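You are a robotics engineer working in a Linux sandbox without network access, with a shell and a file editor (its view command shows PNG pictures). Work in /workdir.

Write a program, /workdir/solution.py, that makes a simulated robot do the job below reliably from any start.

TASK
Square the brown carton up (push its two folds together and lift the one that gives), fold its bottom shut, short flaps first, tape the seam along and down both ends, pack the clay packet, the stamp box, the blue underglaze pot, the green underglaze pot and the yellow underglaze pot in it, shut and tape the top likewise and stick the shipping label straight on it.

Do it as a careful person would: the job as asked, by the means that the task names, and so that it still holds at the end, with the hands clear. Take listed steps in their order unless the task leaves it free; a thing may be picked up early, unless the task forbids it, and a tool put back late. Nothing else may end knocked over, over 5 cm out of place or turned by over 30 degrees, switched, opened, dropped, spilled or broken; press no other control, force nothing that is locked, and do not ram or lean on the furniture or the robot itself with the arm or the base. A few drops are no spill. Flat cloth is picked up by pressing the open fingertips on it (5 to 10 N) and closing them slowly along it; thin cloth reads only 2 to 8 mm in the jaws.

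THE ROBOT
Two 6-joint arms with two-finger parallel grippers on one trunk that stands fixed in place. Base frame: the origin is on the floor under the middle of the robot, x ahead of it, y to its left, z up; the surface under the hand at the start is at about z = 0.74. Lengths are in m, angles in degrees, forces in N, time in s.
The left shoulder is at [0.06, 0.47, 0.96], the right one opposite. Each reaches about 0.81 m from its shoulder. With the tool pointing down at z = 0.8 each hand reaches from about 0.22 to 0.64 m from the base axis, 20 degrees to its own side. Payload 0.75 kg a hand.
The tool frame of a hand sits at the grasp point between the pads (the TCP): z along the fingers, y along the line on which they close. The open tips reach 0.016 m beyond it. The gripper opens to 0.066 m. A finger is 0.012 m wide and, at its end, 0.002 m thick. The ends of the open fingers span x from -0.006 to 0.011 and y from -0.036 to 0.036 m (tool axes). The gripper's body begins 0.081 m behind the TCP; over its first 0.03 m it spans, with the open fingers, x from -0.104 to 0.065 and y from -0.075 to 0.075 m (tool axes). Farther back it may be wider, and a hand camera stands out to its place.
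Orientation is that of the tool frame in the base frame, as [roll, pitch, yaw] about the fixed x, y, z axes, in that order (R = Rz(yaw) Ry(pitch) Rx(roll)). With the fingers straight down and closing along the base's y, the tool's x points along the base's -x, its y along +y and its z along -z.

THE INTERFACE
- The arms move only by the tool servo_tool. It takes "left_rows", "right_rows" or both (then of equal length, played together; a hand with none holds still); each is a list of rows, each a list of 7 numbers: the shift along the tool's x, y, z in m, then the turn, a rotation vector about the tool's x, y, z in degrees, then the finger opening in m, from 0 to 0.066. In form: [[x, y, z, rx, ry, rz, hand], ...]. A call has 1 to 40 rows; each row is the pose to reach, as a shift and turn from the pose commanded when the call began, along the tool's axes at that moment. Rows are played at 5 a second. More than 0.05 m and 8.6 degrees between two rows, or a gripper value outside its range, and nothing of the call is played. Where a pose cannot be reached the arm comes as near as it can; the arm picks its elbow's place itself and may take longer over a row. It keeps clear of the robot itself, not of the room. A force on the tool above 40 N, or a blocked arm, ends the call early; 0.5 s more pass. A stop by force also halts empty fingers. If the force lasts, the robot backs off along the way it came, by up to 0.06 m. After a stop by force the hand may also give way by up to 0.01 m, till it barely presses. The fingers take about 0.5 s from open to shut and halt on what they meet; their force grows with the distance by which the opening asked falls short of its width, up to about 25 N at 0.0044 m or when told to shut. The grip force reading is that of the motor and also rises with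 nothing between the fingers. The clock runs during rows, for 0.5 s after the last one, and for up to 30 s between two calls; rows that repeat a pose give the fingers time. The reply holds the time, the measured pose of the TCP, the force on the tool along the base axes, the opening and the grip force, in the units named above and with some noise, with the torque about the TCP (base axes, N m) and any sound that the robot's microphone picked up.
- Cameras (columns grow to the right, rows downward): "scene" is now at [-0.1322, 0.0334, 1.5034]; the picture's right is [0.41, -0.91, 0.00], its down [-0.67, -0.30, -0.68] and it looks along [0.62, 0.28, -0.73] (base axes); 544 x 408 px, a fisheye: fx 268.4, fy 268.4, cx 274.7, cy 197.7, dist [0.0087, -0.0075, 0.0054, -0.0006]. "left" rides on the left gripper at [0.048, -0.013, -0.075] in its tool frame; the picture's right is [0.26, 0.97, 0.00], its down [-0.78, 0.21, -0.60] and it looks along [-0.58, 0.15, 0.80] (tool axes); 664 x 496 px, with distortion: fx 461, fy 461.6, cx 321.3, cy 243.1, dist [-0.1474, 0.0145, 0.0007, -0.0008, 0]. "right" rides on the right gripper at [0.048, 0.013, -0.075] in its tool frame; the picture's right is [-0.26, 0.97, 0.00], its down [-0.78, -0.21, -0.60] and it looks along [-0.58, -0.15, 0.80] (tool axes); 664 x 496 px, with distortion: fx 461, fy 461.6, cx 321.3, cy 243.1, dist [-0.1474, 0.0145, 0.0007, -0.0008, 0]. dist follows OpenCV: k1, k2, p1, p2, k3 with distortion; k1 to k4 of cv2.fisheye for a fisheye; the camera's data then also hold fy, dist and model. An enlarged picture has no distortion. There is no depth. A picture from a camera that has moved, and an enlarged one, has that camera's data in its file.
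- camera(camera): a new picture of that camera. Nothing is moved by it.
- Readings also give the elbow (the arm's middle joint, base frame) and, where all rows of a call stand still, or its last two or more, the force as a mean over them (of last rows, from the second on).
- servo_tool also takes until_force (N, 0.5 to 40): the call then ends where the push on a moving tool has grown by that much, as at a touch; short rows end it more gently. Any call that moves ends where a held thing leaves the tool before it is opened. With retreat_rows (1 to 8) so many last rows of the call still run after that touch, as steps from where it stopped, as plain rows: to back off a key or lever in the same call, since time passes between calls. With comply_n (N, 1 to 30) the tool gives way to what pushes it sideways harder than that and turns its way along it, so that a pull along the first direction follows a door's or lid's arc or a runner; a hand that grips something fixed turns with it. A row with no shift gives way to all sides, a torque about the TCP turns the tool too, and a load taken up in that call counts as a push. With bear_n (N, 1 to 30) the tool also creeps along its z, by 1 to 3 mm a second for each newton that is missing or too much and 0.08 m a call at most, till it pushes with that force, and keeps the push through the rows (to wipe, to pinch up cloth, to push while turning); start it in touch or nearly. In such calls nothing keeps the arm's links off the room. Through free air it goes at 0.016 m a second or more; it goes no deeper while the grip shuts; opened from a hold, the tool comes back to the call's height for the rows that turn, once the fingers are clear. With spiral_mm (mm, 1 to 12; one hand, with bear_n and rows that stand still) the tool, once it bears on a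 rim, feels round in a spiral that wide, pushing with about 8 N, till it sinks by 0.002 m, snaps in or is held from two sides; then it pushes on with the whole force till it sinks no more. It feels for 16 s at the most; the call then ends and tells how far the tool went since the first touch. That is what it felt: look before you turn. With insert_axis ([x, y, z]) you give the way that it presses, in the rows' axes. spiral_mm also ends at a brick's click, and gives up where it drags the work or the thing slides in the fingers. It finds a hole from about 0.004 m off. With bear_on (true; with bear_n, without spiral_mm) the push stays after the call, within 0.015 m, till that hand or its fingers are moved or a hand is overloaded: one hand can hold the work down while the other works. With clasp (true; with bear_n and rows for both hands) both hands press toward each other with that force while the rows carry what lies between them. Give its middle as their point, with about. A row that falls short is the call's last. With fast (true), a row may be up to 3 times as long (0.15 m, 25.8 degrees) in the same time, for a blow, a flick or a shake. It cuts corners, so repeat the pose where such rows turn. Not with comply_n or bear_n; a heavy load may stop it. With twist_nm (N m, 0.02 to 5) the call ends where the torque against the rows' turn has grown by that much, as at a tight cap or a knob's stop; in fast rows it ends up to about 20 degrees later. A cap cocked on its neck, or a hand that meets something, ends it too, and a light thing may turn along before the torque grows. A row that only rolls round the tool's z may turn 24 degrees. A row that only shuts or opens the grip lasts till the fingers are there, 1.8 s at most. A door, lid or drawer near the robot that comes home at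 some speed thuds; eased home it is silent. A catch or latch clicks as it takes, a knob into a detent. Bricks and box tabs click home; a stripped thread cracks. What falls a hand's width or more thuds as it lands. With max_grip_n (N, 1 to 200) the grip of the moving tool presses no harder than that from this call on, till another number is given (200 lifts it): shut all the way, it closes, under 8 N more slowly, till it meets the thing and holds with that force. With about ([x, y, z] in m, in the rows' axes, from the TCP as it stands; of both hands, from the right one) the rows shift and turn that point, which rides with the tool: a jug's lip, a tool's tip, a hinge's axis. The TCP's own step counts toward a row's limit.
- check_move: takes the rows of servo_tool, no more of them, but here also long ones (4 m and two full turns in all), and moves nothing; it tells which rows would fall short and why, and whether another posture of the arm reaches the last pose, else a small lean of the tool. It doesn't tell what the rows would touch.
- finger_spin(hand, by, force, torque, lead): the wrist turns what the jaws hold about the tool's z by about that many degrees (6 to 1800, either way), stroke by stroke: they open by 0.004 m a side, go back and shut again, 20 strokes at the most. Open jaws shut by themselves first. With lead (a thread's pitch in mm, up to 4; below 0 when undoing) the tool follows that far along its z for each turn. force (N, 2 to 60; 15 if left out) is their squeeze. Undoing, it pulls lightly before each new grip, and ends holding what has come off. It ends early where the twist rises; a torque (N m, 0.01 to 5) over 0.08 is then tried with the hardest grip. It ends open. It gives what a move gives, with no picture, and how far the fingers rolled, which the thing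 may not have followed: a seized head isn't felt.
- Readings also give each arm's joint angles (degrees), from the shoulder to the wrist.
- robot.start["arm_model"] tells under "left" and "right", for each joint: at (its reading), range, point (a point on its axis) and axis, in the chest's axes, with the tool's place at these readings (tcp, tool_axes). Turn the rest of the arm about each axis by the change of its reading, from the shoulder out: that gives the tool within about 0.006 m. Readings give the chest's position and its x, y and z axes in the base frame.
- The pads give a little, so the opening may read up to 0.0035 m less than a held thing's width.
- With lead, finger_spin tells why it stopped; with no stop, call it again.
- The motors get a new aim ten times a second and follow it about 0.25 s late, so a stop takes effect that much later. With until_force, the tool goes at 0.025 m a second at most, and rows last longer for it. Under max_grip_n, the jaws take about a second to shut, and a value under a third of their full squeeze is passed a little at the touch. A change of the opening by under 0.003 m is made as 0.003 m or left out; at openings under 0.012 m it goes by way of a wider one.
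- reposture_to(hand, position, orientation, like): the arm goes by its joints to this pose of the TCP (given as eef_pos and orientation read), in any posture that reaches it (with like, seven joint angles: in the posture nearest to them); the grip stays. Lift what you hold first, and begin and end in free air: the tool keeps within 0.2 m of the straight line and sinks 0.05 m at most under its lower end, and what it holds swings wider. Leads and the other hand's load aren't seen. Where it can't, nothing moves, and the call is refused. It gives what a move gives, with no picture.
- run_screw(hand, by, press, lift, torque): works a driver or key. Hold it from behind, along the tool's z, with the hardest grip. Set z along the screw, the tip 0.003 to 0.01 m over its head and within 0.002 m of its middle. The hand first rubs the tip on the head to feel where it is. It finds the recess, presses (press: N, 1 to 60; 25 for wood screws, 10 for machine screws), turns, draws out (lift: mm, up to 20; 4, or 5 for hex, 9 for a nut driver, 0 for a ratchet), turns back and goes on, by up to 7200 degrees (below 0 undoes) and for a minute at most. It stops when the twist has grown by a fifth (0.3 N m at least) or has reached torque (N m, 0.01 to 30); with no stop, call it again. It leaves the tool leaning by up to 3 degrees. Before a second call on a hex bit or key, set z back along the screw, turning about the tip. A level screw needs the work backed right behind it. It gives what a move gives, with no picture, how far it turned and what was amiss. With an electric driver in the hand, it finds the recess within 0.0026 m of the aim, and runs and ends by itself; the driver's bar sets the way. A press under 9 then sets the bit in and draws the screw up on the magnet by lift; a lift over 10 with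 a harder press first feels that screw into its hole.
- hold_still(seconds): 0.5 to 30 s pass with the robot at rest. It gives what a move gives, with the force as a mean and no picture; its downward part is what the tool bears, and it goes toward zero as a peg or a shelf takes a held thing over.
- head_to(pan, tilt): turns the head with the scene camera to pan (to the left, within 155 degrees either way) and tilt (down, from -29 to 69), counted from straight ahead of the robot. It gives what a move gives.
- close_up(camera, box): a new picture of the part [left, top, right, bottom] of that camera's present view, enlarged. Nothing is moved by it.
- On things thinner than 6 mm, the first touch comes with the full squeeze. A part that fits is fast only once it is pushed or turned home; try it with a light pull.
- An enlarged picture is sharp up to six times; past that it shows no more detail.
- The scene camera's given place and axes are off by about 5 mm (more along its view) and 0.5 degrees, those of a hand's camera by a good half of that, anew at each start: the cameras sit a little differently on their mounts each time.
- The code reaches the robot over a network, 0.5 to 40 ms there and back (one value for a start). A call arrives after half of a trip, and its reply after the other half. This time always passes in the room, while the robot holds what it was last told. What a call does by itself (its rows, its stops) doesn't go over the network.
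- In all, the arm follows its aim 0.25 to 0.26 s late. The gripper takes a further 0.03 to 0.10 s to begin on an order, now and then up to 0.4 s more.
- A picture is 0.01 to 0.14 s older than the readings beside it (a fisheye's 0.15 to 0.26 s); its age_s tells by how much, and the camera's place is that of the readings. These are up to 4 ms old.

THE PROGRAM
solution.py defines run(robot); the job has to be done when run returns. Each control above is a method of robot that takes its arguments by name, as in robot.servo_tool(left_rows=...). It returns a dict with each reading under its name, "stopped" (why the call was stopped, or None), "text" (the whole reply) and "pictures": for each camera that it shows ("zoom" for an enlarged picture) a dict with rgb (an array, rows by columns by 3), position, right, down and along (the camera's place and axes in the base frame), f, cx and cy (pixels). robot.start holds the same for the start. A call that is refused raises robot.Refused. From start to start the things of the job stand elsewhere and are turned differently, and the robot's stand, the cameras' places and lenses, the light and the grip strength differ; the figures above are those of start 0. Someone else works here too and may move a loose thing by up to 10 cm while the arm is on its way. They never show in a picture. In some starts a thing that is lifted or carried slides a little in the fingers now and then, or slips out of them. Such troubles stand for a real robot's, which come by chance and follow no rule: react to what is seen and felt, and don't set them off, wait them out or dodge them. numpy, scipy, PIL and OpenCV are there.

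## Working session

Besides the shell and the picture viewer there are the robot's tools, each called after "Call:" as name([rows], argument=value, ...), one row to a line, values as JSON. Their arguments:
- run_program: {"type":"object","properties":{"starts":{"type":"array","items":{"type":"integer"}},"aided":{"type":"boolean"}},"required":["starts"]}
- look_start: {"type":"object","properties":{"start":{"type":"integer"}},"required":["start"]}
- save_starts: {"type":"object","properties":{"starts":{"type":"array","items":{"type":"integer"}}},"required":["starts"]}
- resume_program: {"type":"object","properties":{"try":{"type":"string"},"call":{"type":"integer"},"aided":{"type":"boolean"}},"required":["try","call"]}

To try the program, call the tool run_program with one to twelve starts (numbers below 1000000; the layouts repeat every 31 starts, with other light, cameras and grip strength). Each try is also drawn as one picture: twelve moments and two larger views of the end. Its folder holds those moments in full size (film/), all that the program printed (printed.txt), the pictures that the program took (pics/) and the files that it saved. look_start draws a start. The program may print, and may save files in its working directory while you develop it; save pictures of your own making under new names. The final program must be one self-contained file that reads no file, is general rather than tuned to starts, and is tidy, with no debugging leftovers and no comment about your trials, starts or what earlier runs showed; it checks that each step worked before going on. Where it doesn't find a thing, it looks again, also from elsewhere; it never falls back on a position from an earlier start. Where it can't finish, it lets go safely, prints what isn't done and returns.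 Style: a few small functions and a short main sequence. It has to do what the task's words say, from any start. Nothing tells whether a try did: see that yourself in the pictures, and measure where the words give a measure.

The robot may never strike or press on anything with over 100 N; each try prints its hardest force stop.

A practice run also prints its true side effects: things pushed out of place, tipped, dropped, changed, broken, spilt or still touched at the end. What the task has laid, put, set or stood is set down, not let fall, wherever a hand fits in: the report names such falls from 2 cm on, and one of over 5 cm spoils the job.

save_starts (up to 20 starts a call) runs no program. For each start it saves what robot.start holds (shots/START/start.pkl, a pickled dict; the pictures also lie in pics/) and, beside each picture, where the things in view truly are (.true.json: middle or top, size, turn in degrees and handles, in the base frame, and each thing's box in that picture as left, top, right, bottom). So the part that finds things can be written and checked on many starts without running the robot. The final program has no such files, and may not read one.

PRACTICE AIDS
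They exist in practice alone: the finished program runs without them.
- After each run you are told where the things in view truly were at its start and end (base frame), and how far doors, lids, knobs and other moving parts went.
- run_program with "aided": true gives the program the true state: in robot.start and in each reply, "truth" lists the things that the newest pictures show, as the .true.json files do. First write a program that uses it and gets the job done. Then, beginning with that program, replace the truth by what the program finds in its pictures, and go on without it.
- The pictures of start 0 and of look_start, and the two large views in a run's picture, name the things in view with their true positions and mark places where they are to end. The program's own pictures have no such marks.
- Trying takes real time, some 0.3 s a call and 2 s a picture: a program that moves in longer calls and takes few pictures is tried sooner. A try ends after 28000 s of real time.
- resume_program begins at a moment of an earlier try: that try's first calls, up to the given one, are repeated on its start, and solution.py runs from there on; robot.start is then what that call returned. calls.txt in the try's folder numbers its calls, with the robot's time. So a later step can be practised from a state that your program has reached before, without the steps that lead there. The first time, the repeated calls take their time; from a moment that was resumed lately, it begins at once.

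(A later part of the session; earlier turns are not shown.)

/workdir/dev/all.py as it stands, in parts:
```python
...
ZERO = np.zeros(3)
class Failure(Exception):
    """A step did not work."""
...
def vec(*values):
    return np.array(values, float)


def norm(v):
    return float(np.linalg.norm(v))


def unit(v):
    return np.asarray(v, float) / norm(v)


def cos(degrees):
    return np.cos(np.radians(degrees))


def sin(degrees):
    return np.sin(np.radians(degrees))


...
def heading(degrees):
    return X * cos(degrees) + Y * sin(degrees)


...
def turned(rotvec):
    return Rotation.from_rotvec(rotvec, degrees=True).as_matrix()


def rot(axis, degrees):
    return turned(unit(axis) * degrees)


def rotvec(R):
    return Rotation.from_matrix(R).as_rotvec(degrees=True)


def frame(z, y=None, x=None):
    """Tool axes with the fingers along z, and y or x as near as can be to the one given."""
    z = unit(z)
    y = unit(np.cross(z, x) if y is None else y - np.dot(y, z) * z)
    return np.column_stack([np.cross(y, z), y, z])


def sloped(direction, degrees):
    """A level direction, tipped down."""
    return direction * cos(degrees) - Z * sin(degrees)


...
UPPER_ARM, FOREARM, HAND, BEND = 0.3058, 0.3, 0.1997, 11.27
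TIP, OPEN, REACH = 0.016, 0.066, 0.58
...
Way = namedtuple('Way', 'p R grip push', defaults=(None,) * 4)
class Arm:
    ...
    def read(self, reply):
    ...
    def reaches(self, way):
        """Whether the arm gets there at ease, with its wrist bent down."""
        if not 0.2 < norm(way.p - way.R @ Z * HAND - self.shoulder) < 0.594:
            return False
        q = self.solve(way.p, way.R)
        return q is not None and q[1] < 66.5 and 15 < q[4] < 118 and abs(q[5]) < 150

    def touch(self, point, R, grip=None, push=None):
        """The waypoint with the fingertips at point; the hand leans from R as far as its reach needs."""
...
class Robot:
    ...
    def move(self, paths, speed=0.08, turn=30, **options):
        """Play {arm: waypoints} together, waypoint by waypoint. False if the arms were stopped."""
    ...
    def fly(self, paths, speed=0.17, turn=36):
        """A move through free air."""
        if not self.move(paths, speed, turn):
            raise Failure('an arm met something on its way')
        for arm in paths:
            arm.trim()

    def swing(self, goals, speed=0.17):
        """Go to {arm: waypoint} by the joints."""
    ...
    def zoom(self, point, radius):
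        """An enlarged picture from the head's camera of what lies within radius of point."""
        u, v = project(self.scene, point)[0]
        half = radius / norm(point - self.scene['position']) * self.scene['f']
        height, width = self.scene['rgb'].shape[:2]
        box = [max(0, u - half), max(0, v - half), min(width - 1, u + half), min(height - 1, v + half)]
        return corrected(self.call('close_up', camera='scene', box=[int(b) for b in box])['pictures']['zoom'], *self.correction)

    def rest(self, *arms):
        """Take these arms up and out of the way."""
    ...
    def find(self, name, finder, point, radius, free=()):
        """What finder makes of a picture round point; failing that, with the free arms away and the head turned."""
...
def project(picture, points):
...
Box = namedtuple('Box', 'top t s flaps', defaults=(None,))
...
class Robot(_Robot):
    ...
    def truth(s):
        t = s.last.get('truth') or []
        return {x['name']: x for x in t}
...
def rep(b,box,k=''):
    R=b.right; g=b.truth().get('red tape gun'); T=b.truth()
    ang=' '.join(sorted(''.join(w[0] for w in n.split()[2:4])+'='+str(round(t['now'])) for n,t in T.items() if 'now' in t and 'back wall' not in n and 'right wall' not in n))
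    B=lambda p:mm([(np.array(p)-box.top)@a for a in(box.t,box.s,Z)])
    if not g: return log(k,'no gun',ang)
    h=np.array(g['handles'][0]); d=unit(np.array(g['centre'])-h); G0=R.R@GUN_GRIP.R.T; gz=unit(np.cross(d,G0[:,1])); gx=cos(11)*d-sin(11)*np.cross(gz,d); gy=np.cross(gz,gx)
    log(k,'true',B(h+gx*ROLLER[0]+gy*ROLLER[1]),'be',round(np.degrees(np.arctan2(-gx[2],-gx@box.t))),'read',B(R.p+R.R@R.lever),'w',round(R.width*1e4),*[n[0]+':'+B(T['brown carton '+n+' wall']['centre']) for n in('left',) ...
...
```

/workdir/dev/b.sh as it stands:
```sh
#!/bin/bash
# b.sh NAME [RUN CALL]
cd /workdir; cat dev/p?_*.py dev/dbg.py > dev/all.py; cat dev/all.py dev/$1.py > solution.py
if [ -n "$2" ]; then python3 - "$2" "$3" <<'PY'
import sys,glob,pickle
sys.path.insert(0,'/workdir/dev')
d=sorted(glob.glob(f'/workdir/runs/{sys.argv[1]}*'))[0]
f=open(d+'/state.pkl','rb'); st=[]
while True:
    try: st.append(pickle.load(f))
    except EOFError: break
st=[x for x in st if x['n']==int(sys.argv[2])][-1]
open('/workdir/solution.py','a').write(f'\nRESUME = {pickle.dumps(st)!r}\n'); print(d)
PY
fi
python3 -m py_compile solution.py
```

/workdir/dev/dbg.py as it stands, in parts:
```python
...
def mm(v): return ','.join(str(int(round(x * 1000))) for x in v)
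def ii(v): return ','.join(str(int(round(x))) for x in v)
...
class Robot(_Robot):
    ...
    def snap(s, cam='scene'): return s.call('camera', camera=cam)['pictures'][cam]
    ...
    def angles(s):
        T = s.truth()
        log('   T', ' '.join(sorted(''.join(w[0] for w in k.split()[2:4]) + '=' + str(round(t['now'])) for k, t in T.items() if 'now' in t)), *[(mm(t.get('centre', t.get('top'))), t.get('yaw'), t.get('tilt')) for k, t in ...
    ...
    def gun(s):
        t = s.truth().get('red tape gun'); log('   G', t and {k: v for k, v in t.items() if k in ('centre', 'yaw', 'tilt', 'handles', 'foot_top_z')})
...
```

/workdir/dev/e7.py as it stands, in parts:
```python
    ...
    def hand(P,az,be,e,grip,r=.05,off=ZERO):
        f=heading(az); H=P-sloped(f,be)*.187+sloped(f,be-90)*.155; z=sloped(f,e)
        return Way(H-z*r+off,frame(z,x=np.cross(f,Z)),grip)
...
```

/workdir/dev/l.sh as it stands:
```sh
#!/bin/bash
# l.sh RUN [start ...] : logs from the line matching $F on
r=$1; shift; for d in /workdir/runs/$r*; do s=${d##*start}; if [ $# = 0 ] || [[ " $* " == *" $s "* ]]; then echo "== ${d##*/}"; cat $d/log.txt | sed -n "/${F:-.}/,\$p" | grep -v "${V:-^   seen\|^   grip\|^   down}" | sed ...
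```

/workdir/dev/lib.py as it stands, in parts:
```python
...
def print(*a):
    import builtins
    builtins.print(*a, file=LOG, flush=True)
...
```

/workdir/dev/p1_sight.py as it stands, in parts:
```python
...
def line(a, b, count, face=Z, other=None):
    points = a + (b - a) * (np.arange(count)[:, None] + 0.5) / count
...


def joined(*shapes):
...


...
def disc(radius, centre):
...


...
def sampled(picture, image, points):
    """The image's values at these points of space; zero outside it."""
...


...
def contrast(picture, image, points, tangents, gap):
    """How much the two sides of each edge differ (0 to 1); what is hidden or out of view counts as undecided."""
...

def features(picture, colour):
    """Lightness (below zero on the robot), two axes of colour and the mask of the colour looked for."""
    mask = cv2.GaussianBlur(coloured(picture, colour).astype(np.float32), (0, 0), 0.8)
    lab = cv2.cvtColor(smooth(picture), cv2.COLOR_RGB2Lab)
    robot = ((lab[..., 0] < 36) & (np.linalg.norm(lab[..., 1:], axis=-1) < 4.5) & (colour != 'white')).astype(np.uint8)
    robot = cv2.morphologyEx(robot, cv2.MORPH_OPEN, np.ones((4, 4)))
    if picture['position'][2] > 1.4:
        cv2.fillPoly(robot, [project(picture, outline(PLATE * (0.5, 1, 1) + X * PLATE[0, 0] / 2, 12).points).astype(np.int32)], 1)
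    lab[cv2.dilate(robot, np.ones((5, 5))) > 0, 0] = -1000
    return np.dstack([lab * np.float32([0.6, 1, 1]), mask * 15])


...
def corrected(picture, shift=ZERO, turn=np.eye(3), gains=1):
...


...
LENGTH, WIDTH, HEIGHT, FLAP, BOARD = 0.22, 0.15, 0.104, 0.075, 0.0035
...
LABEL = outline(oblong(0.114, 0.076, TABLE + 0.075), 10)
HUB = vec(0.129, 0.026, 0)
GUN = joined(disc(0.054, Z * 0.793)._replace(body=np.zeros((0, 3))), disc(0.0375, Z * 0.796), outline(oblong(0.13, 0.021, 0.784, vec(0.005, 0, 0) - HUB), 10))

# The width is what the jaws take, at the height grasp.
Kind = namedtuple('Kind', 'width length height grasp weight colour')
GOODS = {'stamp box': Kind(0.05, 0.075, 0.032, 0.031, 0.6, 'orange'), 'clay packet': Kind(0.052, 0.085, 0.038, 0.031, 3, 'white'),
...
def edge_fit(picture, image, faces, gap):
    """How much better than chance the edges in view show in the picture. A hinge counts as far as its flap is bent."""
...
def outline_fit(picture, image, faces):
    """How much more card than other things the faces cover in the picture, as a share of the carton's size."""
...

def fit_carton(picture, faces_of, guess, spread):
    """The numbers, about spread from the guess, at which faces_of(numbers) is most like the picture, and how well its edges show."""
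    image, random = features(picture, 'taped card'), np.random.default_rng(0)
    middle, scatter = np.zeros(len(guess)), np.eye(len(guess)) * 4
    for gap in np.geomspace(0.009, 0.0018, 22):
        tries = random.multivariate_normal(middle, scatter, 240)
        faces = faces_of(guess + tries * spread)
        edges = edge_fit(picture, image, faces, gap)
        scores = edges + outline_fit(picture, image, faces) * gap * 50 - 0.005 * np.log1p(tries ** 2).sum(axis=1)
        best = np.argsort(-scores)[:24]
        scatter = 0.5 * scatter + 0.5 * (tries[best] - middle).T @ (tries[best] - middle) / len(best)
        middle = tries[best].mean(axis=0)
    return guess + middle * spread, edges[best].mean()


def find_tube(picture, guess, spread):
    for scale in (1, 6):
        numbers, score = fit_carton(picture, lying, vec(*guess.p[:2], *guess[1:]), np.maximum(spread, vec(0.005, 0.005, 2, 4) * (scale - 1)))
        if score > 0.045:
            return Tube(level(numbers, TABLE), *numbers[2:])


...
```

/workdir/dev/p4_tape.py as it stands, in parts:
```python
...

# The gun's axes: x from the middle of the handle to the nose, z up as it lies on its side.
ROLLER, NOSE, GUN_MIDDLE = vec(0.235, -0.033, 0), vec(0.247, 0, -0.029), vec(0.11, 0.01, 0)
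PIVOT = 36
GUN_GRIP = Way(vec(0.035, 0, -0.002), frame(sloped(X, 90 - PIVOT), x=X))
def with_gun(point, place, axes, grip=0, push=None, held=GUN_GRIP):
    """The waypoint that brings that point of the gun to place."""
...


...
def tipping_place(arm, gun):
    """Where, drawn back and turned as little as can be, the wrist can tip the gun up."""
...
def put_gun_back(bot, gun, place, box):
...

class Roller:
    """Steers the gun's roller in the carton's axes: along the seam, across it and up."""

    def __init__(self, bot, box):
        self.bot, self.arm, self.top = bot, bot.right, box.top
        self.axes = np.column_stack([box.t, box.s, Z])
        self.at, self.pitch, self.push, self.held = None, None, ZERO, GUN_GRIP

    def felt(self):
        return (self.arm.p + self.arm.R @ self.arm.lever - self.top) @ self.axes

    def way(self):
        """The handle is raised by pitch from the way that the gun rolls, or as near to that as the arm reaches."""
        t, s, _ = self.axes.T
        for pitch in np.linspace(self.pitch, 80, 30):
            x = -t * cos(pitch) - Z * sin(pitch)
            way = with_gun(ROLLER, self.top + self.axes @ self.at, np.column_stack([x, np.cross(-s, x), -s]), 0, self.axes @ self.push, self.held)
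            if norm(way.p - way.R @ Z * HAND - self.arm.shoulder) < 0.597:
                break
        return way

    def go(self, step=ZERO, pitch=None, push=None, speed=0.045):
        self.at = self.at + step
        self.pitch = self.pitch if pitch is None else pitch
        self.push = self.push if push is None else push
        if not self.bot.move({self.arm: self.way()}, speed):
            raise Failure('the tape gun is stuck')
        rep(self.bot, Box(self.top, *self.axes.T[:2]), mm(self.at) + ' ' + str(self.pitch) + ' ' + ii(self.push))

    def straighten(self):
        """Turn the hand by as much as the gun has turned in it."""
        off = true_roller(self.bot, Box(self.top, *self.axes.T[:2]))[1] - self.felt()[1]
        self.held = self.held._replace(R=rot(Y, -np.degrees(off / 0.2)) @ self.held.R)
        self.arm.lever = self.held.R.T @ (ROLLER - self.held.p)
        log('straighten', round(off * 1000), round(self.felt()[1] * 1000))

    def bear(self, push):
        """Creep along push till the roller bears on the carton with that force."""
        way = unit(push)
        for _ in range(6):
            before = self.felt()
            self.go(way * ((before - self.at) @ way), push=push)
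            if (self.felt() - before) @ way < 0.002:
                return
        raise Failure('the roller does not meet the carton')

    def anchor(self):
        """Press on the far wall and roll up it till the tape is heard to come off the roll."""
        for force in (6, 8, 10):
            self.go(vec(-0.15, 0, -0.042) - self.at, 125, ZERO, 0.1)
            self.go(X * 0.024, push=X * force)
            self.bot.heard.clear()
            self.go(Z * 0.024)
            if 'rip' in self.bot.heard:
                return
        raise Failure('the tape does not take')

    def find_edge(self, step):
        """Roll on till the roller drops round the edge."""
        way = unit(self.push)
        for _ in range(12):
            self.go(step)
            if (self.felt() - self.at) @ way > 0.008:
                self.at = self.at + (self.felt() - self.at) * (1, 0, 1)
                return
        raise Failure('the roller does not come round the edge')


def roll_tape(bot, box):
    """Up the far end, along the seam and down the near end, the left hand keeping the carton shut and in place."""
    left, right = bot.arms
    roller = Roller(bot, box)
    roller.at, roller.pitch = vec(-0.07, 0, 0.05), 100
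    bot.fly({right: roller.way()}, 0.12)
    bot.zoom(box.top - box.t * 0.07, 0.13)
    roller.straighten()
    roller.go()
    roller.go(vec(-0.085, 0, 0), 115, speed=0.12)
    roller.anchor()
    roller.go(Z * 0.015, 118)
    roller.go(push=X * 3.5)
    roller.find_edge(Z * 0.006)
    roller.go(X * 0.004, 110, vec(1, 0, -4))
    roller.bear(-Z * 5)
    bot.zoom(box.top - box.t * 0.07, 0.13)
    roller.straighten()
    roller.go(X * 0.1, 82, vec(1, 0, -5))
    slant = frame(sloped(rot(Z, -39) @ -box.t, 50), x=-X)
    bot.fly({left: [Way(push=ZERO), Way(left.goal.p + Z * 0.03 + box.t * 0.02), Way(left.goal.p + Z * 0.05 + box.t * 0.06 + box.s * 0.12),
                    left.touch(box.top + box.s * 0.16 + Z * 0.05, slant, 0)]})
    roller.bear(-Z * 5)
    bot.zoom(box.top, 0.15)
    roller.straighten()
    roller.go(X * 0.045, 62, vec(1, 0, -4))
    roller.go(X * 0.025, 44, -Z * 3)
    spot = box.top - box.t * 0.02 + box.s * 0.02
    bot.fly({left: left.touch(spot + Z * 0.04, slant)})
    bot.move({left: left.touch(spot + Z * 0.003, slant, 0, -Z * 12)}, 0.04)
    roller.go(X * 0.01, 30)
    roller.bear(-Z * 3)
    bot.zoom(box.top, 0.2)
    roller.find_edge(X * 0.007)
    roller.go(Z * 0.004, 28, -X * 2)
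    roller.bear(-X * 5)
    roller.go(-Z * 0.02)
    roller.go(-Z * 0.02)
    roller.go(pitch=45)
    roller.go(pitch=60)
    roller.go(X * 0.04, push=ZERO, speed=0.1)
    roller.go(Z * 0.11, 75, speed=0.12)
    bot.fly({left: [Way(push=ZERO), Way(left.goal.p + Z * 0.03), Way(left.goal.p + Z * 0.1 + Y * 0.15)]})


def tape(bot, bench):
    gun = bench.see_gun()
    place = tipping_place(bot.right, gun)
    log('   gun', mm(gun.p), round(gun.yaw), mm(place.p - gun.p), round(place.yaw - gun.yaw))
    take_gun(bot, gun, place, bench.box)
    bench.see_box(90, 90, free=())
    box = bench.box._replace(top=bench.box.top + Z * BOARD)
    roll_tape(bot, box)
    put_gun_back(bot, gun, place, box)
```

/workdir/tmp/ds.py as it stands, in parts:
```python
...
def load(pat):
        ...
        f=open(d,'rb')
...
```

```bash
cd /workdir; python3 - <<'E'
import re
s=open('dev/p1_sight.py').read()
old=s[s.index('def fit_carton('):s.index('def find_tube(')]
new='''def refined(score, guess, spread):
    """The numbers, about spread from the guess, at which score(many numbers, gap) is highest, as the gap across the edges narrows."""
    random, middle, scatter = np.random.default_rng(0), np.zeros(len(guess)), np.eye(len(guess)) * 4
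    for gap in np.geomspace(0.009, 0.0018, 22):
        tries = random.multivariate_normal(middle, scatter, 240)
        best = tries[np.argsort(0.005 * np.log1p(tries ** 2).sum(axis=1) - score(guess + tries * spread, gap))[:24]]
        scatter = 0.5 * scatter + 0.5 * (best - middle).T @ (best - middle) / len(best)
        middle = best.mean(axis=0)
    return guess + middle * spread


def fit_carton(picture, faces_of, guess, spread):
    """The numbers at which faces_of(numbers) is most like the picture, and how well its edges show there."""
    image = features(picture, 'taped card')

    def score(numbers, gap):
        faces = faces_of(numbers)
        return edge_fit(picture, image, faces, gap) + outline_fit(picture, image, faces) * gap * 50

    numbers = refined(score, guess, spread)
    return numbers, edge_fit(picture, image, faces_of(numbers[None]), 0.0018)[0]


def fit_held(picture, shape, colour, origin, axes, pivot, spread):
    """The origin and the axes of a thing in the hand, which may have slid and turned about pivot, and how well its shape fits."""
    image = features(picture, colour, False)

    def moved(numbers, points):
        return (points - pivot) @ (axes @ turned(numbers[:, 3:])).transpose(0, 2, 1) + origin + (pivot + numbers[:, None, :3]) @ axes.T

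    def score(numbers, gap):
        points = moved(numbers, shape.points)
        edges = contrast(picture, image, points, moved(numbers, shape.points + shape.tangents) - points, gap * 0.7)
        return 0.75 * edges.mean(axis=1) + 0.25 * sampled(picture, image, moved(numbers, shape.body))[..., 3].mean(axis=1) / 15

    best = refined(score, np.zeros(6), spread)[None]
    return moved(best, ZERO[None])[0, 0], axes @ turned(best[0, 3:]), score(best, 0.0018)[0]


'''
s=s.replace(old,new)
s=s.replace('''def features(picture, colour):
    """Lightness (below zero on the robot), two axes''','''def features(picture, colour, hide_robot=True):
    """Lightness (below zero on the robot), two axes''')
s=s.replace("& (colour != 'white')).astype","& hide_robot & (colour != 'white')).astype")
s=s.replace('''HUB = vec(0.129, 0.026, 0)
''','''# The gun's axes: x from the middle of the handle to the nose, z up as it lies on its side.
HUB, ROLLER = vec(0.129, 0.026, 0), vec(0.235, -0.033, 0)
''')
s=s.replace('''
# The width is what''','''HELD_GUN = joined(*(disc(radius, centre + Z * z)._replace(body=np.zeros((0, 3))) for radius, centre, z in ((0.054, HUB, 0.024), (0.012, ROLLER, 0.025))),
                  disc(0.0375, HUB + Z * 0.027), line(ROLLER + vec(0.012, 0, -0.024), ROLLER + vec(0.012, 0, 0.024), 12))

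# The width is what''')
open('dev/p1_sight.py','w').write(s)
E
cat tmp/ds.py | head -30
cat > tmp/tg.py <<'E'
import sys,pickle,glob; sys.path.insert(0,'/workdir/dev'); sys.path.insert(0,'/workdir/tmp')
exec(''.join(open(f).read() for f in sorted(glob.glob('/workdir/dev/p?_*.py'))))
log=lambda *a:0
def recs(run):
    f=open(run+'/truth.pkl','rb')
    while True:
        try: yield pickle.load(f)
        except EOFError: return
ims=[]
for run in [r for a in sys.argv[1:] for r in sorted(glob.glob(f'/workdir/runs/{a}*'))]:
  for r in recs(run):
    T={x['name']:x for x in r['truth'] or []}; g=T.get('red tape gun')
    if r['cam']!='zoom' or not g or g['centre'][2]<.85 or r['arms'][1][2]>.03: continue
    pic=dict(r['pic'],rgb=cv2.imdecode(r['pic']['rgb'],1)); pic=corrected(pic,*r['correction'])
    p,R=r['arms'][1][:2]; axes=R@GUN_GRIP.R.T; o=p-axes@GUN_GRIP.p
    u=project(pic,o+axes@ROLLER)[0]
    if pic['f']<1200 or not(0<u[0]<pic['rgb'].shape[1]): continue
    o2,A,sc=fit_held(pic,HELD_GUN,'red',o,axes,GUN_GRIP.p,vec(.007,.005,.005,3,7,3))
    h=np.array(g['handles'][0]); d=unit(np.array(g['centre'])-h); gz=unit(np.cross(d,axes[:,1])); gx=cos(11)*d-sin(11)*np.cross(gz,d); gy=np.cross(gz,gx); tr=h+gx*ROLLER[0]+gy*ROLLER[1]
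    Bx=np.column_stack([heading(138),heading(48),Z])
    print(run[-12:],r['n'],round(sc,2),'roller err',((o2+A@ROLLER-tr)@Bx*1000).round(),'handle err',((o2-h)@Bx*1000).round(),'moved',((o2+A@ROLLER-o-axes@ROLLER)@Bx*1000).round(),'rot',rotvec(axes.T@A).round())
    im=np.ascontiguousarray(pic['rgb'][...,::-1].astype(np.uint8))
    for q in project(pic,o2+HELD_GUN.points@A.T): cv2.circle(im,(int(q[0]),int(q[1])),1,(255,255,0),-1)
    ims.append(cv2.resize(im,(480,480)))
ims=ims[:12]
while len(ims)%3: ims.append(ims[0]*0)
cv2.imwrite('/workdir/tmp/m.png',np.vstack([np.hstack(ims[i:i+3]) for i in range(0,len(ims),3)]))
E
sed -i 's/^ROLLER, NOSE, GUN_MIDDLE = vec(0.235, -0.033, 0), /NOSE, GUN_MIDDLE = /; /^# The gun.s axes: x from/d' dev/p4_tape.py; python3 tmp/tg.py 084 085 087
```

```text
import sys,glob,pickle; sys.path.insert(0,'/workdir/dev')
import cv2,numpy as np
def load(pat):
    for d in sorted(glob.glob(f'/workdir/runs/{pat}*/truth.pkl')):
        f=open(d,'rb')
        while True:
            try: r=pickle.load(f)
            except EOFError: break
            r['pic']['rgb']=cv2.imdecode(r['pic']['rgb'],1); r['run']=d.split('/')[-2]; r['T']={x['name']:x for x in r['truth'] or []}
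            yield r
def montage(ims,cols,S=400,f='/workdir/tmp/m.png'):
    ims=[cv2.resize(i,None,fx=S/i.shape[1],fy=S/i.shape[1],interpolation=cv2.INTER_AREA) for i in ims]; H=max(i.shape[0] for i in ims)
    ims=[np.pad(i,((0,H-i.shape[0]),(0,S-i.shape[1]),(0,0))) for i in ims]
    while len(ims)%cols: ims.append(ims[0]*0)
    cv2.imwrite(f,np.vstack([np.hstack(ims[r:r+cols]) for r in range(0,len(ims),cols)])[...,::-1])
import json
def starts(cam='scene'):
    for s in range(31):
        st=pickle.load(open(f'/workdir/shots/{s}/start.pkl','rb')); T={}
        for f in glob.glob(f'/workdir/shots/{s}/pics/*.true.json'):
            t=json.load(open(f)); t=t['things'] if isinstance(t,dict) else t
            for x in t: T[x['name']]=x
        p=st['pictures'][cam]
        for k in('position','right','down','along'): p[k]=np.array(p[k])
        yield dict(run=str(s),pic=p,T=T,cam=cam,n=0,start=st)
cv2.imwrite('/workdir/tmp/m.png',np.zeros((8,8,3),np.uint8))
s/084_start7 167 0.52 roller err [-3. -9. -6.] handle err [-5.  0. -4.] moved [ -9.  39. -14.] rot [-1. 12. -1.]
s/085_start7 191 0.51 roller err [-5. -6. -6.] handle err [ 0. -1. -3.] moved [  1.  43. -14.] rot [-2. 14. -0.]
s/087_start7 192 0.67 roller err [ 0. -9.  2.] handle err [ 2. -5.  3.] moved [  6.  36. -17.] rot [-1. 14. -1.]
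s/087_start7 200 0.49 roller err [ 7. -3.  9.] handle err [-4. -2.  4.] moved [  0.  45. -17.] rot [-0. 15.  1.]
s/087_start7 204 0.54 roller err [ 5. -9. 24.] handle err [-10.  -8.  17.] moved [-4. 42. -3.] rot [-6. 17.  1.]
```

View /workdir/tmp/m.png

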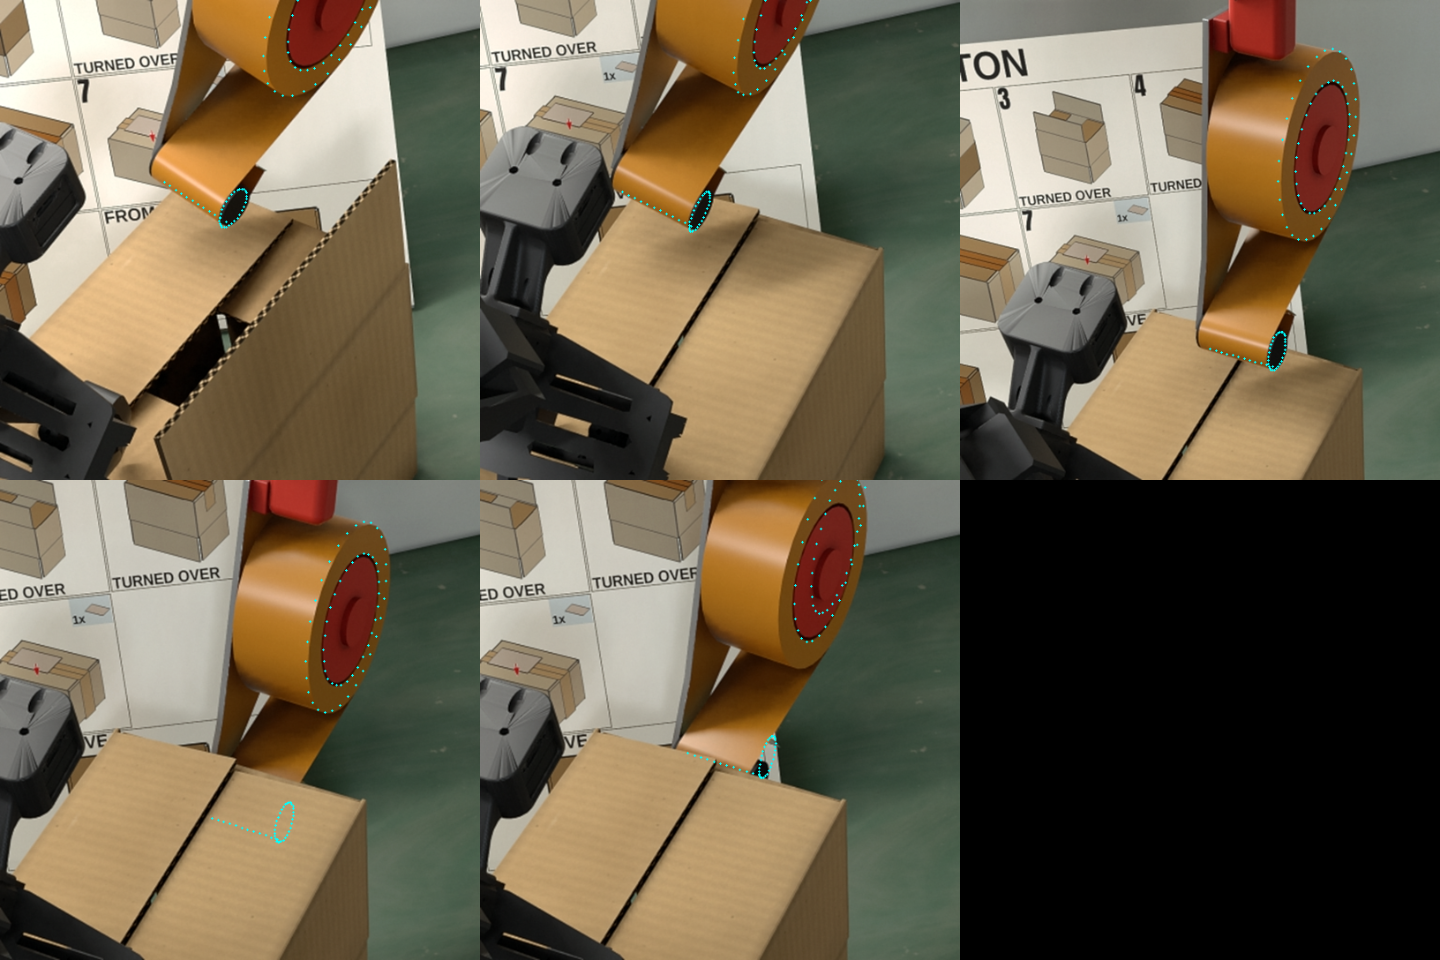

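```bash
cd /workdir; python3 - <<'E'
s=open('dev/p4_tape.py').read()
a=s.index('    def straighten(self):'); b=s.index('    def bear(self')
s=s[:a]+'''    def see(self):
        """Measure how the gun really hangs from the hand, and set the roller right."""
        arm, held = self.arm, self.held
        axes = arm.R @ held.R.T
        origin = arm.p - axes @ held.p
        origin, axes = self.bot.find('tape gun', lambda picture: find_held_gun(picture, origin, axes, held.p), origin + axes @ X * 0.16, 0.135)
        self.held = Way(axes.T @ (arm.p - origin), axes.T @ arm.R)
        arm.lever = self.held.R.T @ (ROLLER - self.held.p)
        log(self.bot.n, 'seen', mm(self.felt()), 'held', mm(self.held.p - GUN_GRIP.p), ii(rotvec(GUN_GRIP.R @ self.held.R.T)))

'''+s[b:]
a=s.index('    def anchor(self):'); b=s.index('    def find_edge(')
s=s[:a]+s[b:]
a=s.index('    roller.at, roller.pitch = vec(-0.07'); b=s.index('    slant = ')
s=s[:a]+'''    roller.at, roller.pitch = vec(-0.1, 0, 0.06), 110
    bot.fly({right: roller.way()}, 0.12)
    for _ in range(2):
        roller.see()
        roller.go()
    roller.go(-X * 0.055, 120, speed=0.12)
    roller.go(-Z * 0.105, 132, speed=0.12)
    roller.go(X * 0.029 + Z * 0.005, push=X * 9)
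    roller.go(Z * 0.035)
    roller.go(Z * 0.008, push=X * 4)
    roller.find_edge(Z * 0.006)
    roller.go(X * 0.004, 120, vec(1, 0, -4))
    roller.bear(-Z * 8)
    roller.see()
    roller.at[0] = roller.felt()[0]
    roller.go(-X * roller.at[0], 82, vec(1, 0, -8))
'''+s[b:]
s=s.replace('''    roller.bear(-Z * 5)
    bot.zoom(box.top, 0.15)
    roller.straighten()
    roller.go(X * 0.045, 62, vec(1, 0, -4))
    roller.go(X * 0.025, 44, -Z * 3)''','''    roller.bear(-Z * 8)
    roller.see()
    roller.go(X * 0.05, 62, vec(1, 0, -8))
    roller.go(X * 0.035, 44, vec(1, 0, -7))''')
s=s.replace('''    roller.go(X * 0.01, 30)
    roller.bear(-Z * 3)
    bot.zoom(box.top, 0.2)''','''    roller.go(X * 0.01, 32, -Z * 4)
    roller.bear(-Z * 4)
    bot.zoom(box.top, 0.2)''')
s=s.replace('roller.bear(-X * 5)','roller.bear(-X * 7)')
open('dev/p4_tape.py','w').write(s)
s=open('dev/p1_sight.py').read()
s=s.replace('''def find_tube(''','''def find_held_gun(picture, origin, axes, grip):
    *pose, score = fit_held(picture, HELD_GUN, 'red', origin, axes, grip, vec(0.007, 0.005, 0.005, 3, 7, 3))
    log('   gun score', round(score, 2))
    return pose if score > 0.42 else None


def find_tube(''')
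open('dev/p1_sight.py','w').write(s)
E
cat >> dev/dbg.py <<'E'
def far_view(b,box):
    R=b.right; w=R.touch(box.top-box.t*.21+Z*.02,frame(sloped(box.t,80),x=-box.t),OPEN,ZERO)
    b.swing({R:w._replace(p=w.p+Z*.08)}); b.fly({R:w}); b.snap('right'); b.rest(*b.arms); b.zoom(box.top-Z*.04,.17)
E
cat > dev/e22.py <<'E'
def main(b):
    b.quiet=True; B=b.bench; box=B.box._replace(top=B.box.top+Z*BOARD)
    roll_tape(b,box); put_gun_back(b,B.gun,tipping_place(b.right,B.gun),box); b.snap(); b.gun(); far_view(b,box); b.angles()
E
dev/b.sh e22 085_start7 189
```

```text
/workdir/runs/085_start7
```

Call:
resume_program(try="085_start7", call=189, aided=true)

```text
start 7: the program ran to its end; ended at 389 s after 18 calls; force stops 0; side effects: carton back bottom is still touched; carton front bottom is still touched; tape gun is still touched; tape gun does not stay where it was left; picture: runs/090_start7/film.png
truly, at the start (base frame, m): brown carton middle [0.389, -0.075, 0.742], turned -76.0 degrees; clay packet middle [0.453, 0.282, 0.759], turned 64.0 degrees; brown carton inside top [0.341, -0.086, 0.818], turned -76.0 degrees; stamp box middle [0.468, 0.152, 0.756], turned 127.0 degrees; blue underglaze pot middle [0.366, 0.25, 0.763], turned 90.0 degrees; green underglaze pot middle [0.338, 0.158, 0.763], turned 139.0 degrees; yellow underglaze pot middle [0.325, 0.318, 0.763], turned -26.0 degrees; shipping label middle [0.59, 0.271, 0.815], turned -68.0 degrees; brown carton left bottom flap middle [0.294, -0.061, 0.748], turned to 0.0 degrees (shut 90.0, open 0.0); brown carton left wall middle [0.381, -0.04, 0.748], turned to 2.0 degrees (shut 90.0, open 0.0); brown carton front bottom flap middle [0.298, -0.097, 0.742], turned to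 0.0 degrees (shut 90.0, open 0.0); brown carton left top flap middle [0.468, -0.019, 0.748], turned to 0.0 degrees (shut 90.0, open 0.0); brown carton back wall middle [0.424, -0.22, 0.751], turned to 178.0 degrees (shut 90.0, open 0.0); brown carton back bottom flap middle [0.333, -0.242, 0.751], turned to 0.0 degrees (shut 90.0, open 0.0); brown carton front top flap middle [0.48, -0.053, 0.742], turned to 0.0 degrees (shut 90.0, open 0.0); brown carton back top flap middle [0.515, -0.198, 0.751], turned to 0.0 degrees (shut 90.0, open 0.0)
truly, at the end (base frame, m): brown carton middle [0.347, -0.149, 0.871], turned -40.0 degrees; clay packet middle [0.272, 0.449, 0.759], turned 88.0 degrees; brown carton inside top [0.397, -0.09, 0.921], turned -40.0 degrees; stamp box middle [0.375, 0.449, 0.756], turned 88.0 degrees; blue underglaze pot middle [0.332, 0.538, 0.763], turned 90.0 degrees; green underglaze pot middle [0.394, 0.539, 0.763], turned 139.0 degrees; yellow underglaze pot middle [0.273, 0.539, 0.763], turned -26.0 degrees; shipping label middle [0.59, 0.271, 0.815], turned -68.0 degrees; brown carton left bottom flap middle [0.342, -0.046, 0.919], turned to 95.9 degrees (shut 90.0, open 0.0); brown carton left wall middle [0.314, -0.02, 0.871], turned to 87.6 degrees (shut 90.0, open 0.0); brown carton back bottom flap middle [0.426, -0.065, 0.928], turned to 88.2 degrees (shut 90.0, open 0.0); brown carton front bottom flap middle [0.372, -0.12, 0.927], turned to 90.5 degrees (shut 90.0, open 0.0); red tape gun middle [0.574, -0.242, 0.883], turned 136.0 degrees; brown carton back wall middle [0.451, -0.036, 0.871], turned to 92.4 degrees (shut 90.0, open 0.0); brown carton right wall middle [0.485, -0.165, 0.871], turned to 87.6 degrees (shut 90.0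, open 0.0); brown carton right bottom flap middle [0.456, -0.139, 0.919], turned to 96.3 degrees (shut 90.0, open 0.0)
truly, parts that move: brown carton left bottom flap turns from 90 (shut) to 0 (open) degrees: 0 at the start, 0 to 95.9 on the way, 95.9 at the end; brown carton left wall turns from 90 (shut) to 0 (open) degrees: 2 at the start, 2 to 87.6 on the way, 87.6 at the end; brown carton front bottom flap turns from 90 (shut) to 0 (open) degrees: 0 at the start, 0 to 90.5 on the way, 90.5 at the end; brown carton left top flap turns from 90 (shut) to 0 (open) degrees: 0 at the start, 0 to 0 on the way, -0 at the end; brown carton back wall turns from 90 (shut) to 0 (open) degrees: 178 at the start, 92.4 to 178 on the way, 92.4 at the end; brown carton back bottom flap turns from 90 (shut) to 0 (open) degrees: 0 at the start, 0 to 88.2 on the way, 88.2 at the end; brown carton front top flap turns from 90 (shut) to 0 (open) degrees: 0 at the start, 0 to 0 on the way, 0 at the end; brown carton back top flap turns from 90 (shut) to 0 (open) degrees: 0 at the start, 0 to 0 on the way, 0 at the end
```

```bash
cd /workdir; W=400 dev/l.sh 090 | sed 's/l:112,-8,-60//;s/tape>roll_tape>//;s/roll_tape>//';python3 dev/m.py 090 4 400 zoom right
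```

```text
== 090_start7
   gun score 0.68
191 seen -95,43,49 held -13,0,-8 -1,13,-1
-100,0,60 110 0,0,0 true -103,17,61 be 111 read -102,9,60 w 217 
   gun score 0.71
193 seen -100,22,60 held -14,0,-5 -1,16,-2
-100,0,60 110 0,0,0 true -104,5,62 be 110 read -100,9,61 w 217 
-155,0,60 120 0,0,0 true -160,5,54 be 94 read -157,10,55 w 217 
-155,0,-45 132 0,0,0 true -161,8,-47 be 125 read -158,12,-47 w 217 
   ! 197 go heard: rip
-126,0,-40 132 9,0,0 true -125,9,-60 be 129 read -109,15,-44 w 227 
   ! 198 go heard: rip
-126,0,-5 132 9,0,0 true -124,11,-17 be 124 read -105,16,2 w 230 
-126,0,3 132 4,0,0 true -127,18,-15 be 121 read -109,14,2 w 225 
-126,0,9 132 4,0,0 true -125,18,-3 be 120 read -109,14,10 w 225 
-105,0,10 120 1,0,-4 true -125,9,-17 be 115 read -110,6,-6 w 222 
-105,0,-6 120 0,0,-8 true -123,8,-39 be 116 read -114,3,-32 w 220 
   ! 203 bear>go heard: snap
-105,0,-32 120 0,0,-8 true -123,7,-65 be 116 read -115,0,-59 w 220 
-105,0,-59 120 0,0,-8 true -125,7,-92 be 116 read -116,0,-87 w 220 
-105,0,-87 120 0,0,-8 true -124,8,-117 be 115 read -116,0,-111 w 220 
-105,0,-111 120 0,0,-8 true -123,9,-134 be 116 read -117,0,-131 w 220 
-105,0,-131 120 0,0,-8 true -123,8,-154 be 115 read -116,0,-150 w 220 
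FAILURE the roller does not meet the carton [('main', 1671), ('roll_tape', 1313), ('bear', 1284)]
/workdir/runs/090_start7 4
```

View /workdir/tmp/m.png

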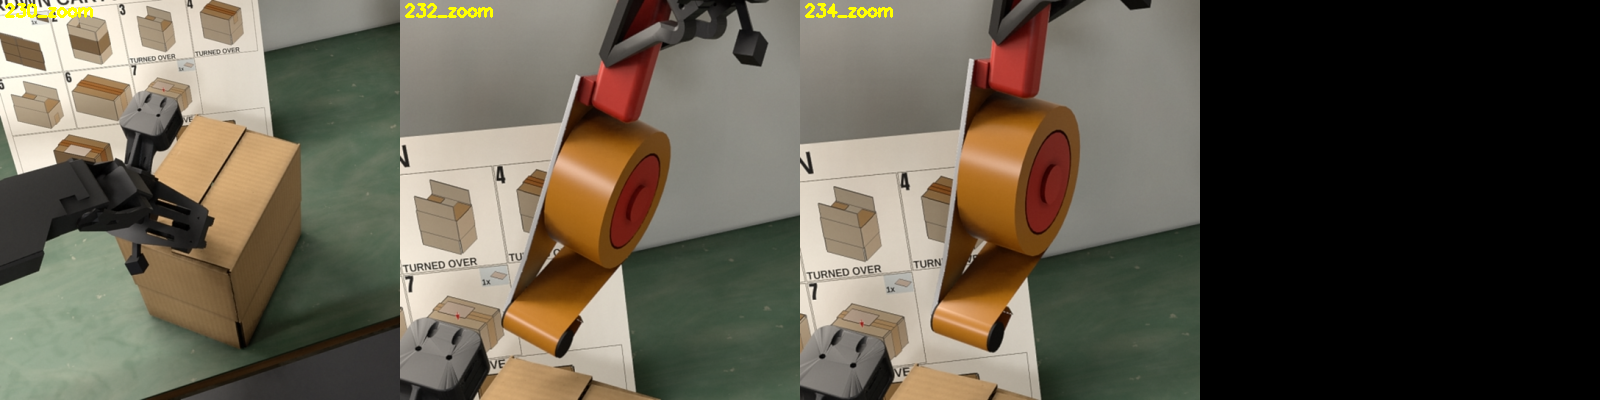

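```bash
cd /workdir; python3 - <<'E'
s=open('dev/p4_tape.py').read()
a=s.index('class Roller:'); b=s.index('def tape(bot')
s=s[:a]+'''class Roller:
    """Steers the gun's roller in the carton's axes: along the seam, across it and up."""

    def __init__(self, bot, box):
        self.bot, self.arm, self.top = bot, bot.right, box.top
        self.axes = np.column_stack([box.t, box.s, Z])
        self.held, self.drift, self.last = GUN_GRIP, 0.0, None

    def felt(self):
        return (self.arm.p + self.arm.R @ self.arm.lever - self.top) @ self.axes

    def way(self, along, up, pitch, ahead=0, down=0):
        """The handle is raised by pitch from the way that the gun rolls, or as near to that as the arm reaches."""
        t, s, _ = self.axes.T
        for pitch in np.linspace(pitch, 80, 30):
            x = -t * cos(pitch) - Z * sin(pitch)
            way = with_gun(ROLLER, self.top + self.axes @ (along, -self.drift, up), frame(-s, x=x), 0, t * ahead - Z * down, self.held)
            if norm(way.p - way.R @ Z * HAND - self.arm.shoulder) < 0.597:
                break
        return way

    def go(self, *poses, speed=0.045):
        """Roll through these poses; what the arm then misses the seam by is made up for in the next ones."""
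        for pose in poses:
            if not self.bot.move({self.arm: [self.way(*pose)]}, speed):
                raise Failure('the tape gun is stuck')
            rep(self.bot, Box(self.top, *self.axes.T[:2]), mm(pose[:2]) + ' ' + ii(pose[2:]))
        self.drift += 0.8 * self.felt()[1]

    def see(self):
        """Measure how the gun really hangs from the hand."""
        arm, held = self.arm, self.held
        axes = arm.R @ held.R.T
        origin = arm.p - axes @ held.p
        origin, axes = self.bot.find('tape gun', lambda picture: find_held_gun(picture, origin, axes, held.p), origin + axes @ X * 0.16, 0.135)
        self.held = Way(axes.T @ (arm.p - origin), axes.T @ arm.R)
        arm.lever = self.held.R.T @ (ROLLER - self.held.p)
        log(self.bot.n, 'seen', mm(self.felt()), 'held', mm(self.held.p - GUN_GRIP.p), ii(rotvec(GUN_GRIP.R @ self.held.R.T)))


def roll_tape(bot, box):
    """Up the far end, along the seam and down the near end, the left hand keeping the carton shut and in place."""
    left, right = bot.arms
    roller = Roller(bot, box)
    bot.fly({right: roller.way(-0.1, 0.06, 110)}, 0.12)
    for _ in range(2):
        roller.see()
        roller.go((-0.11, 0.05, 110))
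    roller.go((-0.155, 0.04, 115), (-0.155, -0.042, 132), speed=0.1)
    roller.go((-0.128, -0.04, 132, 9))
    roller.go((-0.128, -0.005, 128, 9), (-0.128, 0.008, 122, 4), (-0.124, 0.03, 116, 1), (-0.104, 0.028, 110), (-0.104, 0.012, 108, 0, 8))
    roller.see()
    roller.go((-0.06, 0.012, 96, 1, 8))
    roller.go((-0.01, 0.012, 82, 1, 8))
    slant = frame(sloped(rot(Z, -39) @ -box.t, 50), x=-X)
    bot.fly({left: [Way(push=ZERO), Way(left.goal.p + Z * 0.03 + box.t * 0.02), Way(left.goal.p + Z * 0.05 + box.t * 0.06 + box.s * 0.12),
                    left.touch(box.top + box.s * 0.16 + Z * 0.05, slant, 0)]})
    roller.see()
    roller.go((0.04, 0.012, 64, 1, 8))
    roller.go((0.08, 0.012, 46, 1, 8))
    spot = box.top - box.t * 0.02 + box.s * 0.02
    bot.fly({left: left.touch(spot + Z * 0.04, slant)})
    bot.move({left: left.touch(spot + Z * 0.003, slant, 0, -Z * 12)}, 0.04)
    roller.see()
    roller.go((0.102, 0.012, 36, 0, 6), (0.112, 0.016, 32, 0, 2), (0.134, 0.014, 28), (0.134, -0.002, 26), (0.127, -0.004, 26, -7), (0.127, -0.045, 26, -7))
    roller.go((0.127, -0.045, 45, -6), (0.127, -0.045, 60, -5))
    roller.go((0.17, -0.04, 60), (0.17, 0.07, 75), speed=0.1)
    bot.fly({left: [Way(push=ZERO), Way(left.goal.p + Z * 0.03), Way(left.goal.p + Z * 0.1 + Y * 0.15)]})


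'''+s[b:]
open('dev/p4_tape.py','w').write(s)
E
dev/b.sh e22 085_start7 189
```

```text
/workdir/runs/085_start7
```

Call:
resume_program(try="085_start7", call=189, aided=true)

```text
start 7: the program ran to its end; ended at 439 s after 41 calls; force stops 0; side effects: none; picture: runs/091_start7/film.png
truly, at the start (base frame, m): brown carton middle [0.389, -0.075, 0.742], turned -76.0 degrees; clay packet middle [0.453, 0.282, 0.759], turned 64.0 degrees; brown carton inside top [0.341, -0.086, 0.818], turned -76.0 degrees; stamp box middle [0.468, 0.152, 0.756], turned 127.0 degrees; blue underglaze pot middle [0.366, 0.25, 0.763], turned 90.0 degrees; green underglaze pot middle [0.338, 0.158, 0.763], turned 139.0 degrees; yellow underglaze pot middle [0.325, 0.318, 0.763], turned -26.0 degrees; shipping label middle [0.59, 0.271, 0.815], turned -68.0 degrees; brown carton left bottom flap middle [0.294, -0.061, 0.748], turned to 0.0 degrees (shut 90.0, open 0.0); brown carton left wall middle [0.381, -0.04, 0.748], turned to 2.0 degrees (shut 90.0, open 0.0); brown carton front bottom flap middle [0.298, -0.097, 0.742], turned to 0.0 degrees (shut 90.0, open 0.0); brown carton left top flap middle [0.468, -0.019, 0.748], turned to 0.0 degrees (shut 90.0, open 0.0); brown carton back wall middle [0.424, -0.22, 0.751], turned to 178.0 degrees (shut 90.0, open 0.0); brown carton back bottom flap middle [0.333, -0.242, 0.751], turned to 0.0 degrees (shut 90.0, open 0.0); brown carton front top flap middle [0.48, -0.053, 0.742], turned to 0.0 degrees (shut 90.0, open 0.0); brown carton back top flap middle [0.515, -0.198, 0.751], turned to 0.0 degrees (shut 90.0, open 0.0)
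truly, at the end (base frame, m): brown carton middle [0.348, -0.16, 0.871], turned -41.0 degrees; clay packet middle [0.272, 0.449, 0.759], turned 88.0 degrees; brown carton inside top [0.398, -0.102, 0.921], turned -41.0 degrees; stamp box middle [0.375, 0.449, 0.756], turned 88.0 degrees; blue underglaze pot middle [0.332, 0.538, 0.763], turned 90.0 degrees; green underglaze pot middle [0.394, 0.539, 0.763], turned 139.0 degrees; yellow underglaze pot middle [0.273, 0.539, 0.763], turned -26.0 degrees; shipping label middle [0.59, 0.271, 0.815], turned -68.0 degrees; brown carton back bottom flap middle [0.423, -0.063, 0.95], turned to 53.5 degrees (shut 90.0, open 0.0); red tape gun middle [0.504, -0.446, 0.769], turned -11.0 degrees; brown carton left bottom flap middle [0.341, -0.05, 0.92], turned to 94.2 degrees (shut 90.0, open 0.0); brown carton back wall middle [0.443, -0.04, 0.871], turned to 87.6 degrees (shut 90.0, open 0.0); brown carton left wall middle [0.311, -0.027, 0.871], turned to 92.4 degrees (shut 90.0, open 0.0); brown carton front bottom flap middle [0.368, -0.137, 0.95], turned to 53.4 degrees (shut 90.0, open 0.0); brown carton right bottom flap middle [0.45, -0.149, 0.919], turned to 96.4 degrees (shut 90.0, open 0.0); brown carton right wall middle [0.48, -0.173, 0.871], turned to 92.4 degrees (shut 90.0, open 0.0)
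truly, parts that move: brown carton left bottom flap turns from 90 (shut) to 0 (open) degrees: 0 at the start, 0 to 98.9 on the way, 94.2 at the end; brown carton left wall turns from 90 (shut) to 0 (open) degrees: 2 at the start, 2 to 92.4 on the way, 92.4 at the end; brown carton front bottom flap turns from 90 (shut) to 0 (open) degrees: 0 at the start, 0 to 90.7 on the way, 53.4 at the end; brown carton left top flap turns from 90 (shut) to 0 (open) degrees: 0 at the start, 0 to 0 on the way, -0 at the end; brown carton back wall turns from 90 (shut) to 0 (open) degrees: 178 at the start, 87.6 to 178 on the way, 87.6 at the end; brown carton back bottom flap turns from 90 (shut) to 0 (open) degrees: 0 at the start, 0 to 90.6 on the way, 53.5 at the end; brown carton front top flap turns from 90 (shut) to 0 (open) degrees: 0 at the start, 0 to 0 on the way, 0 at the end; brown carton back top flap turns from 90 (shut) to 0 (open) degrees: 0 at the start, -0.4 to 0.2 on the way, 0.2 at the end
```

```bash
cd /workdir; W=400 dev/l.sh 091 | sed 's/l:112,-8,-60//;s/tape>roll_tape>//;s/roll_tape>//';python3 dev/m.py 091 4 400 zoom right
```

```text
== 091_start7
   gun score 0.68
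191 seen -95,40,49 held -13,0,-9 -1,13,-1
-110,50 110 true -109,18,52 be 112 read -111,8,50 w 217 
   gun score 0.71
193 seen -108,22,51 held -14,2,-4 -1,16,-2
-110,50 110 true -116,-4,48 be 110 read -112,2,47 w 217 
-155,40 115 true -160,-4,39 be 107 read -157,1,39 w 217 
-155,-42 132 true -159,-3,-43 be 133 read -157,2,-45 w 217 
   ! 197 go heard: rip
-128,-40 132,9 true -124,-1,-53 be 131 read -113,2,-43 w 222 
   ! 198 go heard: rip
-128,-5 128,9 true -124,-1,-25 be 125 read -106,1,-7 w 230 
-128,8 122,4 true -123,4,-6 be 121 read -110,1,5 w 225 
-124,30 116,1 true -131,2,16 be 114 read -120,-2,24 w 220 
-104,28 110 true -114,1,17 be 109 read -105,-4,23 w 220 
-104,12 108,0,8 true -123,-8,-16 be 105 read -114,-12,-12 w 217 
   gun score 0.61
203 seen -157,8,-36 held -22,1,-3 2,21,10
-60,12 96,1,8 true -122,-20,-4 be 94 read -124,-6,-11 w 260 l:113,-12,-60
   ! 205 go heard: snap
-10,12 82,1,8 true 37,-31,12 be 95 read -6,2,2 w 217 l:115,-11,-60
   gun score 0.65
207 seen 35,-29,12 held -21,-2,-12 1,14,-1
40,12 64,1,8 true 40,-31,11 be 64 read 47,2,6 w 217 l:115,-8,-60 bb=85
80,12 46,1,8 true 76,-33,10 be 45 read 83,-1,2 w 217 l:115,-8,-60 bb=84
   gun score 0.53
212 seen 68,-8,12 held -24,-6,-12 5,13,3
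102,12 36,0,6 true 106,-33,10 be 43 read 98,1,10 w 220 l:114,-10,-60
112,16 32,0,2 true 132,-35,3 be 52 read 116,-1,7 w 217 l:113,-11,-60 fb=54
134,14 28 true 148,-36,7 be 59 read 134,-2,7 w 217 l:113,-11,-60 fb=54
134,-2 26 true 148,-35,-7 be 53 read 134,-2,-5 w 217 l:113,-11,-60 fb=53
127,-4 26,-7 true 131,-30,-13 be 52 read 106,0,0 w 225 l:113,-11,-60 fb=53
127,-45 26,-7 true 130,-30,-62 be 44 read 102,2,-41 w 232 l:113,-11,-60 fb=54
127,-45 45,-6 true 144,-32,-63 be 51 read 113,-2,-46 w 232 l:113,-13,-60 fb=50
127,-45 60,-5 true 160,-33,-54 be 67 read 128,-1,-46 w 232 l:106,-16,-60 fb=54
170,-40 60 true 186,2,-50 be 65 read 167,-6,-41 w 225 l:106,-16,-60 fb=54
   ! no IK 222 right 7 273,40,1226 d 0.604 go
170,70 75 true 196,-2,59 be 86 read 172,-8,59 w 225 l:106,-16,-60 fb=53
   G {'centre': [0.504, -0.446, 0.769], 'yaw': -11.0, 'tilt': 0, 'foot_top_z': [0.74, 0.798], 'handles': [[0.409, -0.445, 0.769]]}
FAILURE a pose is out of reach [('main', 1636), ('far_view', 1633), ('swing', 269)]
/workdir/runs/091_start7 8
```

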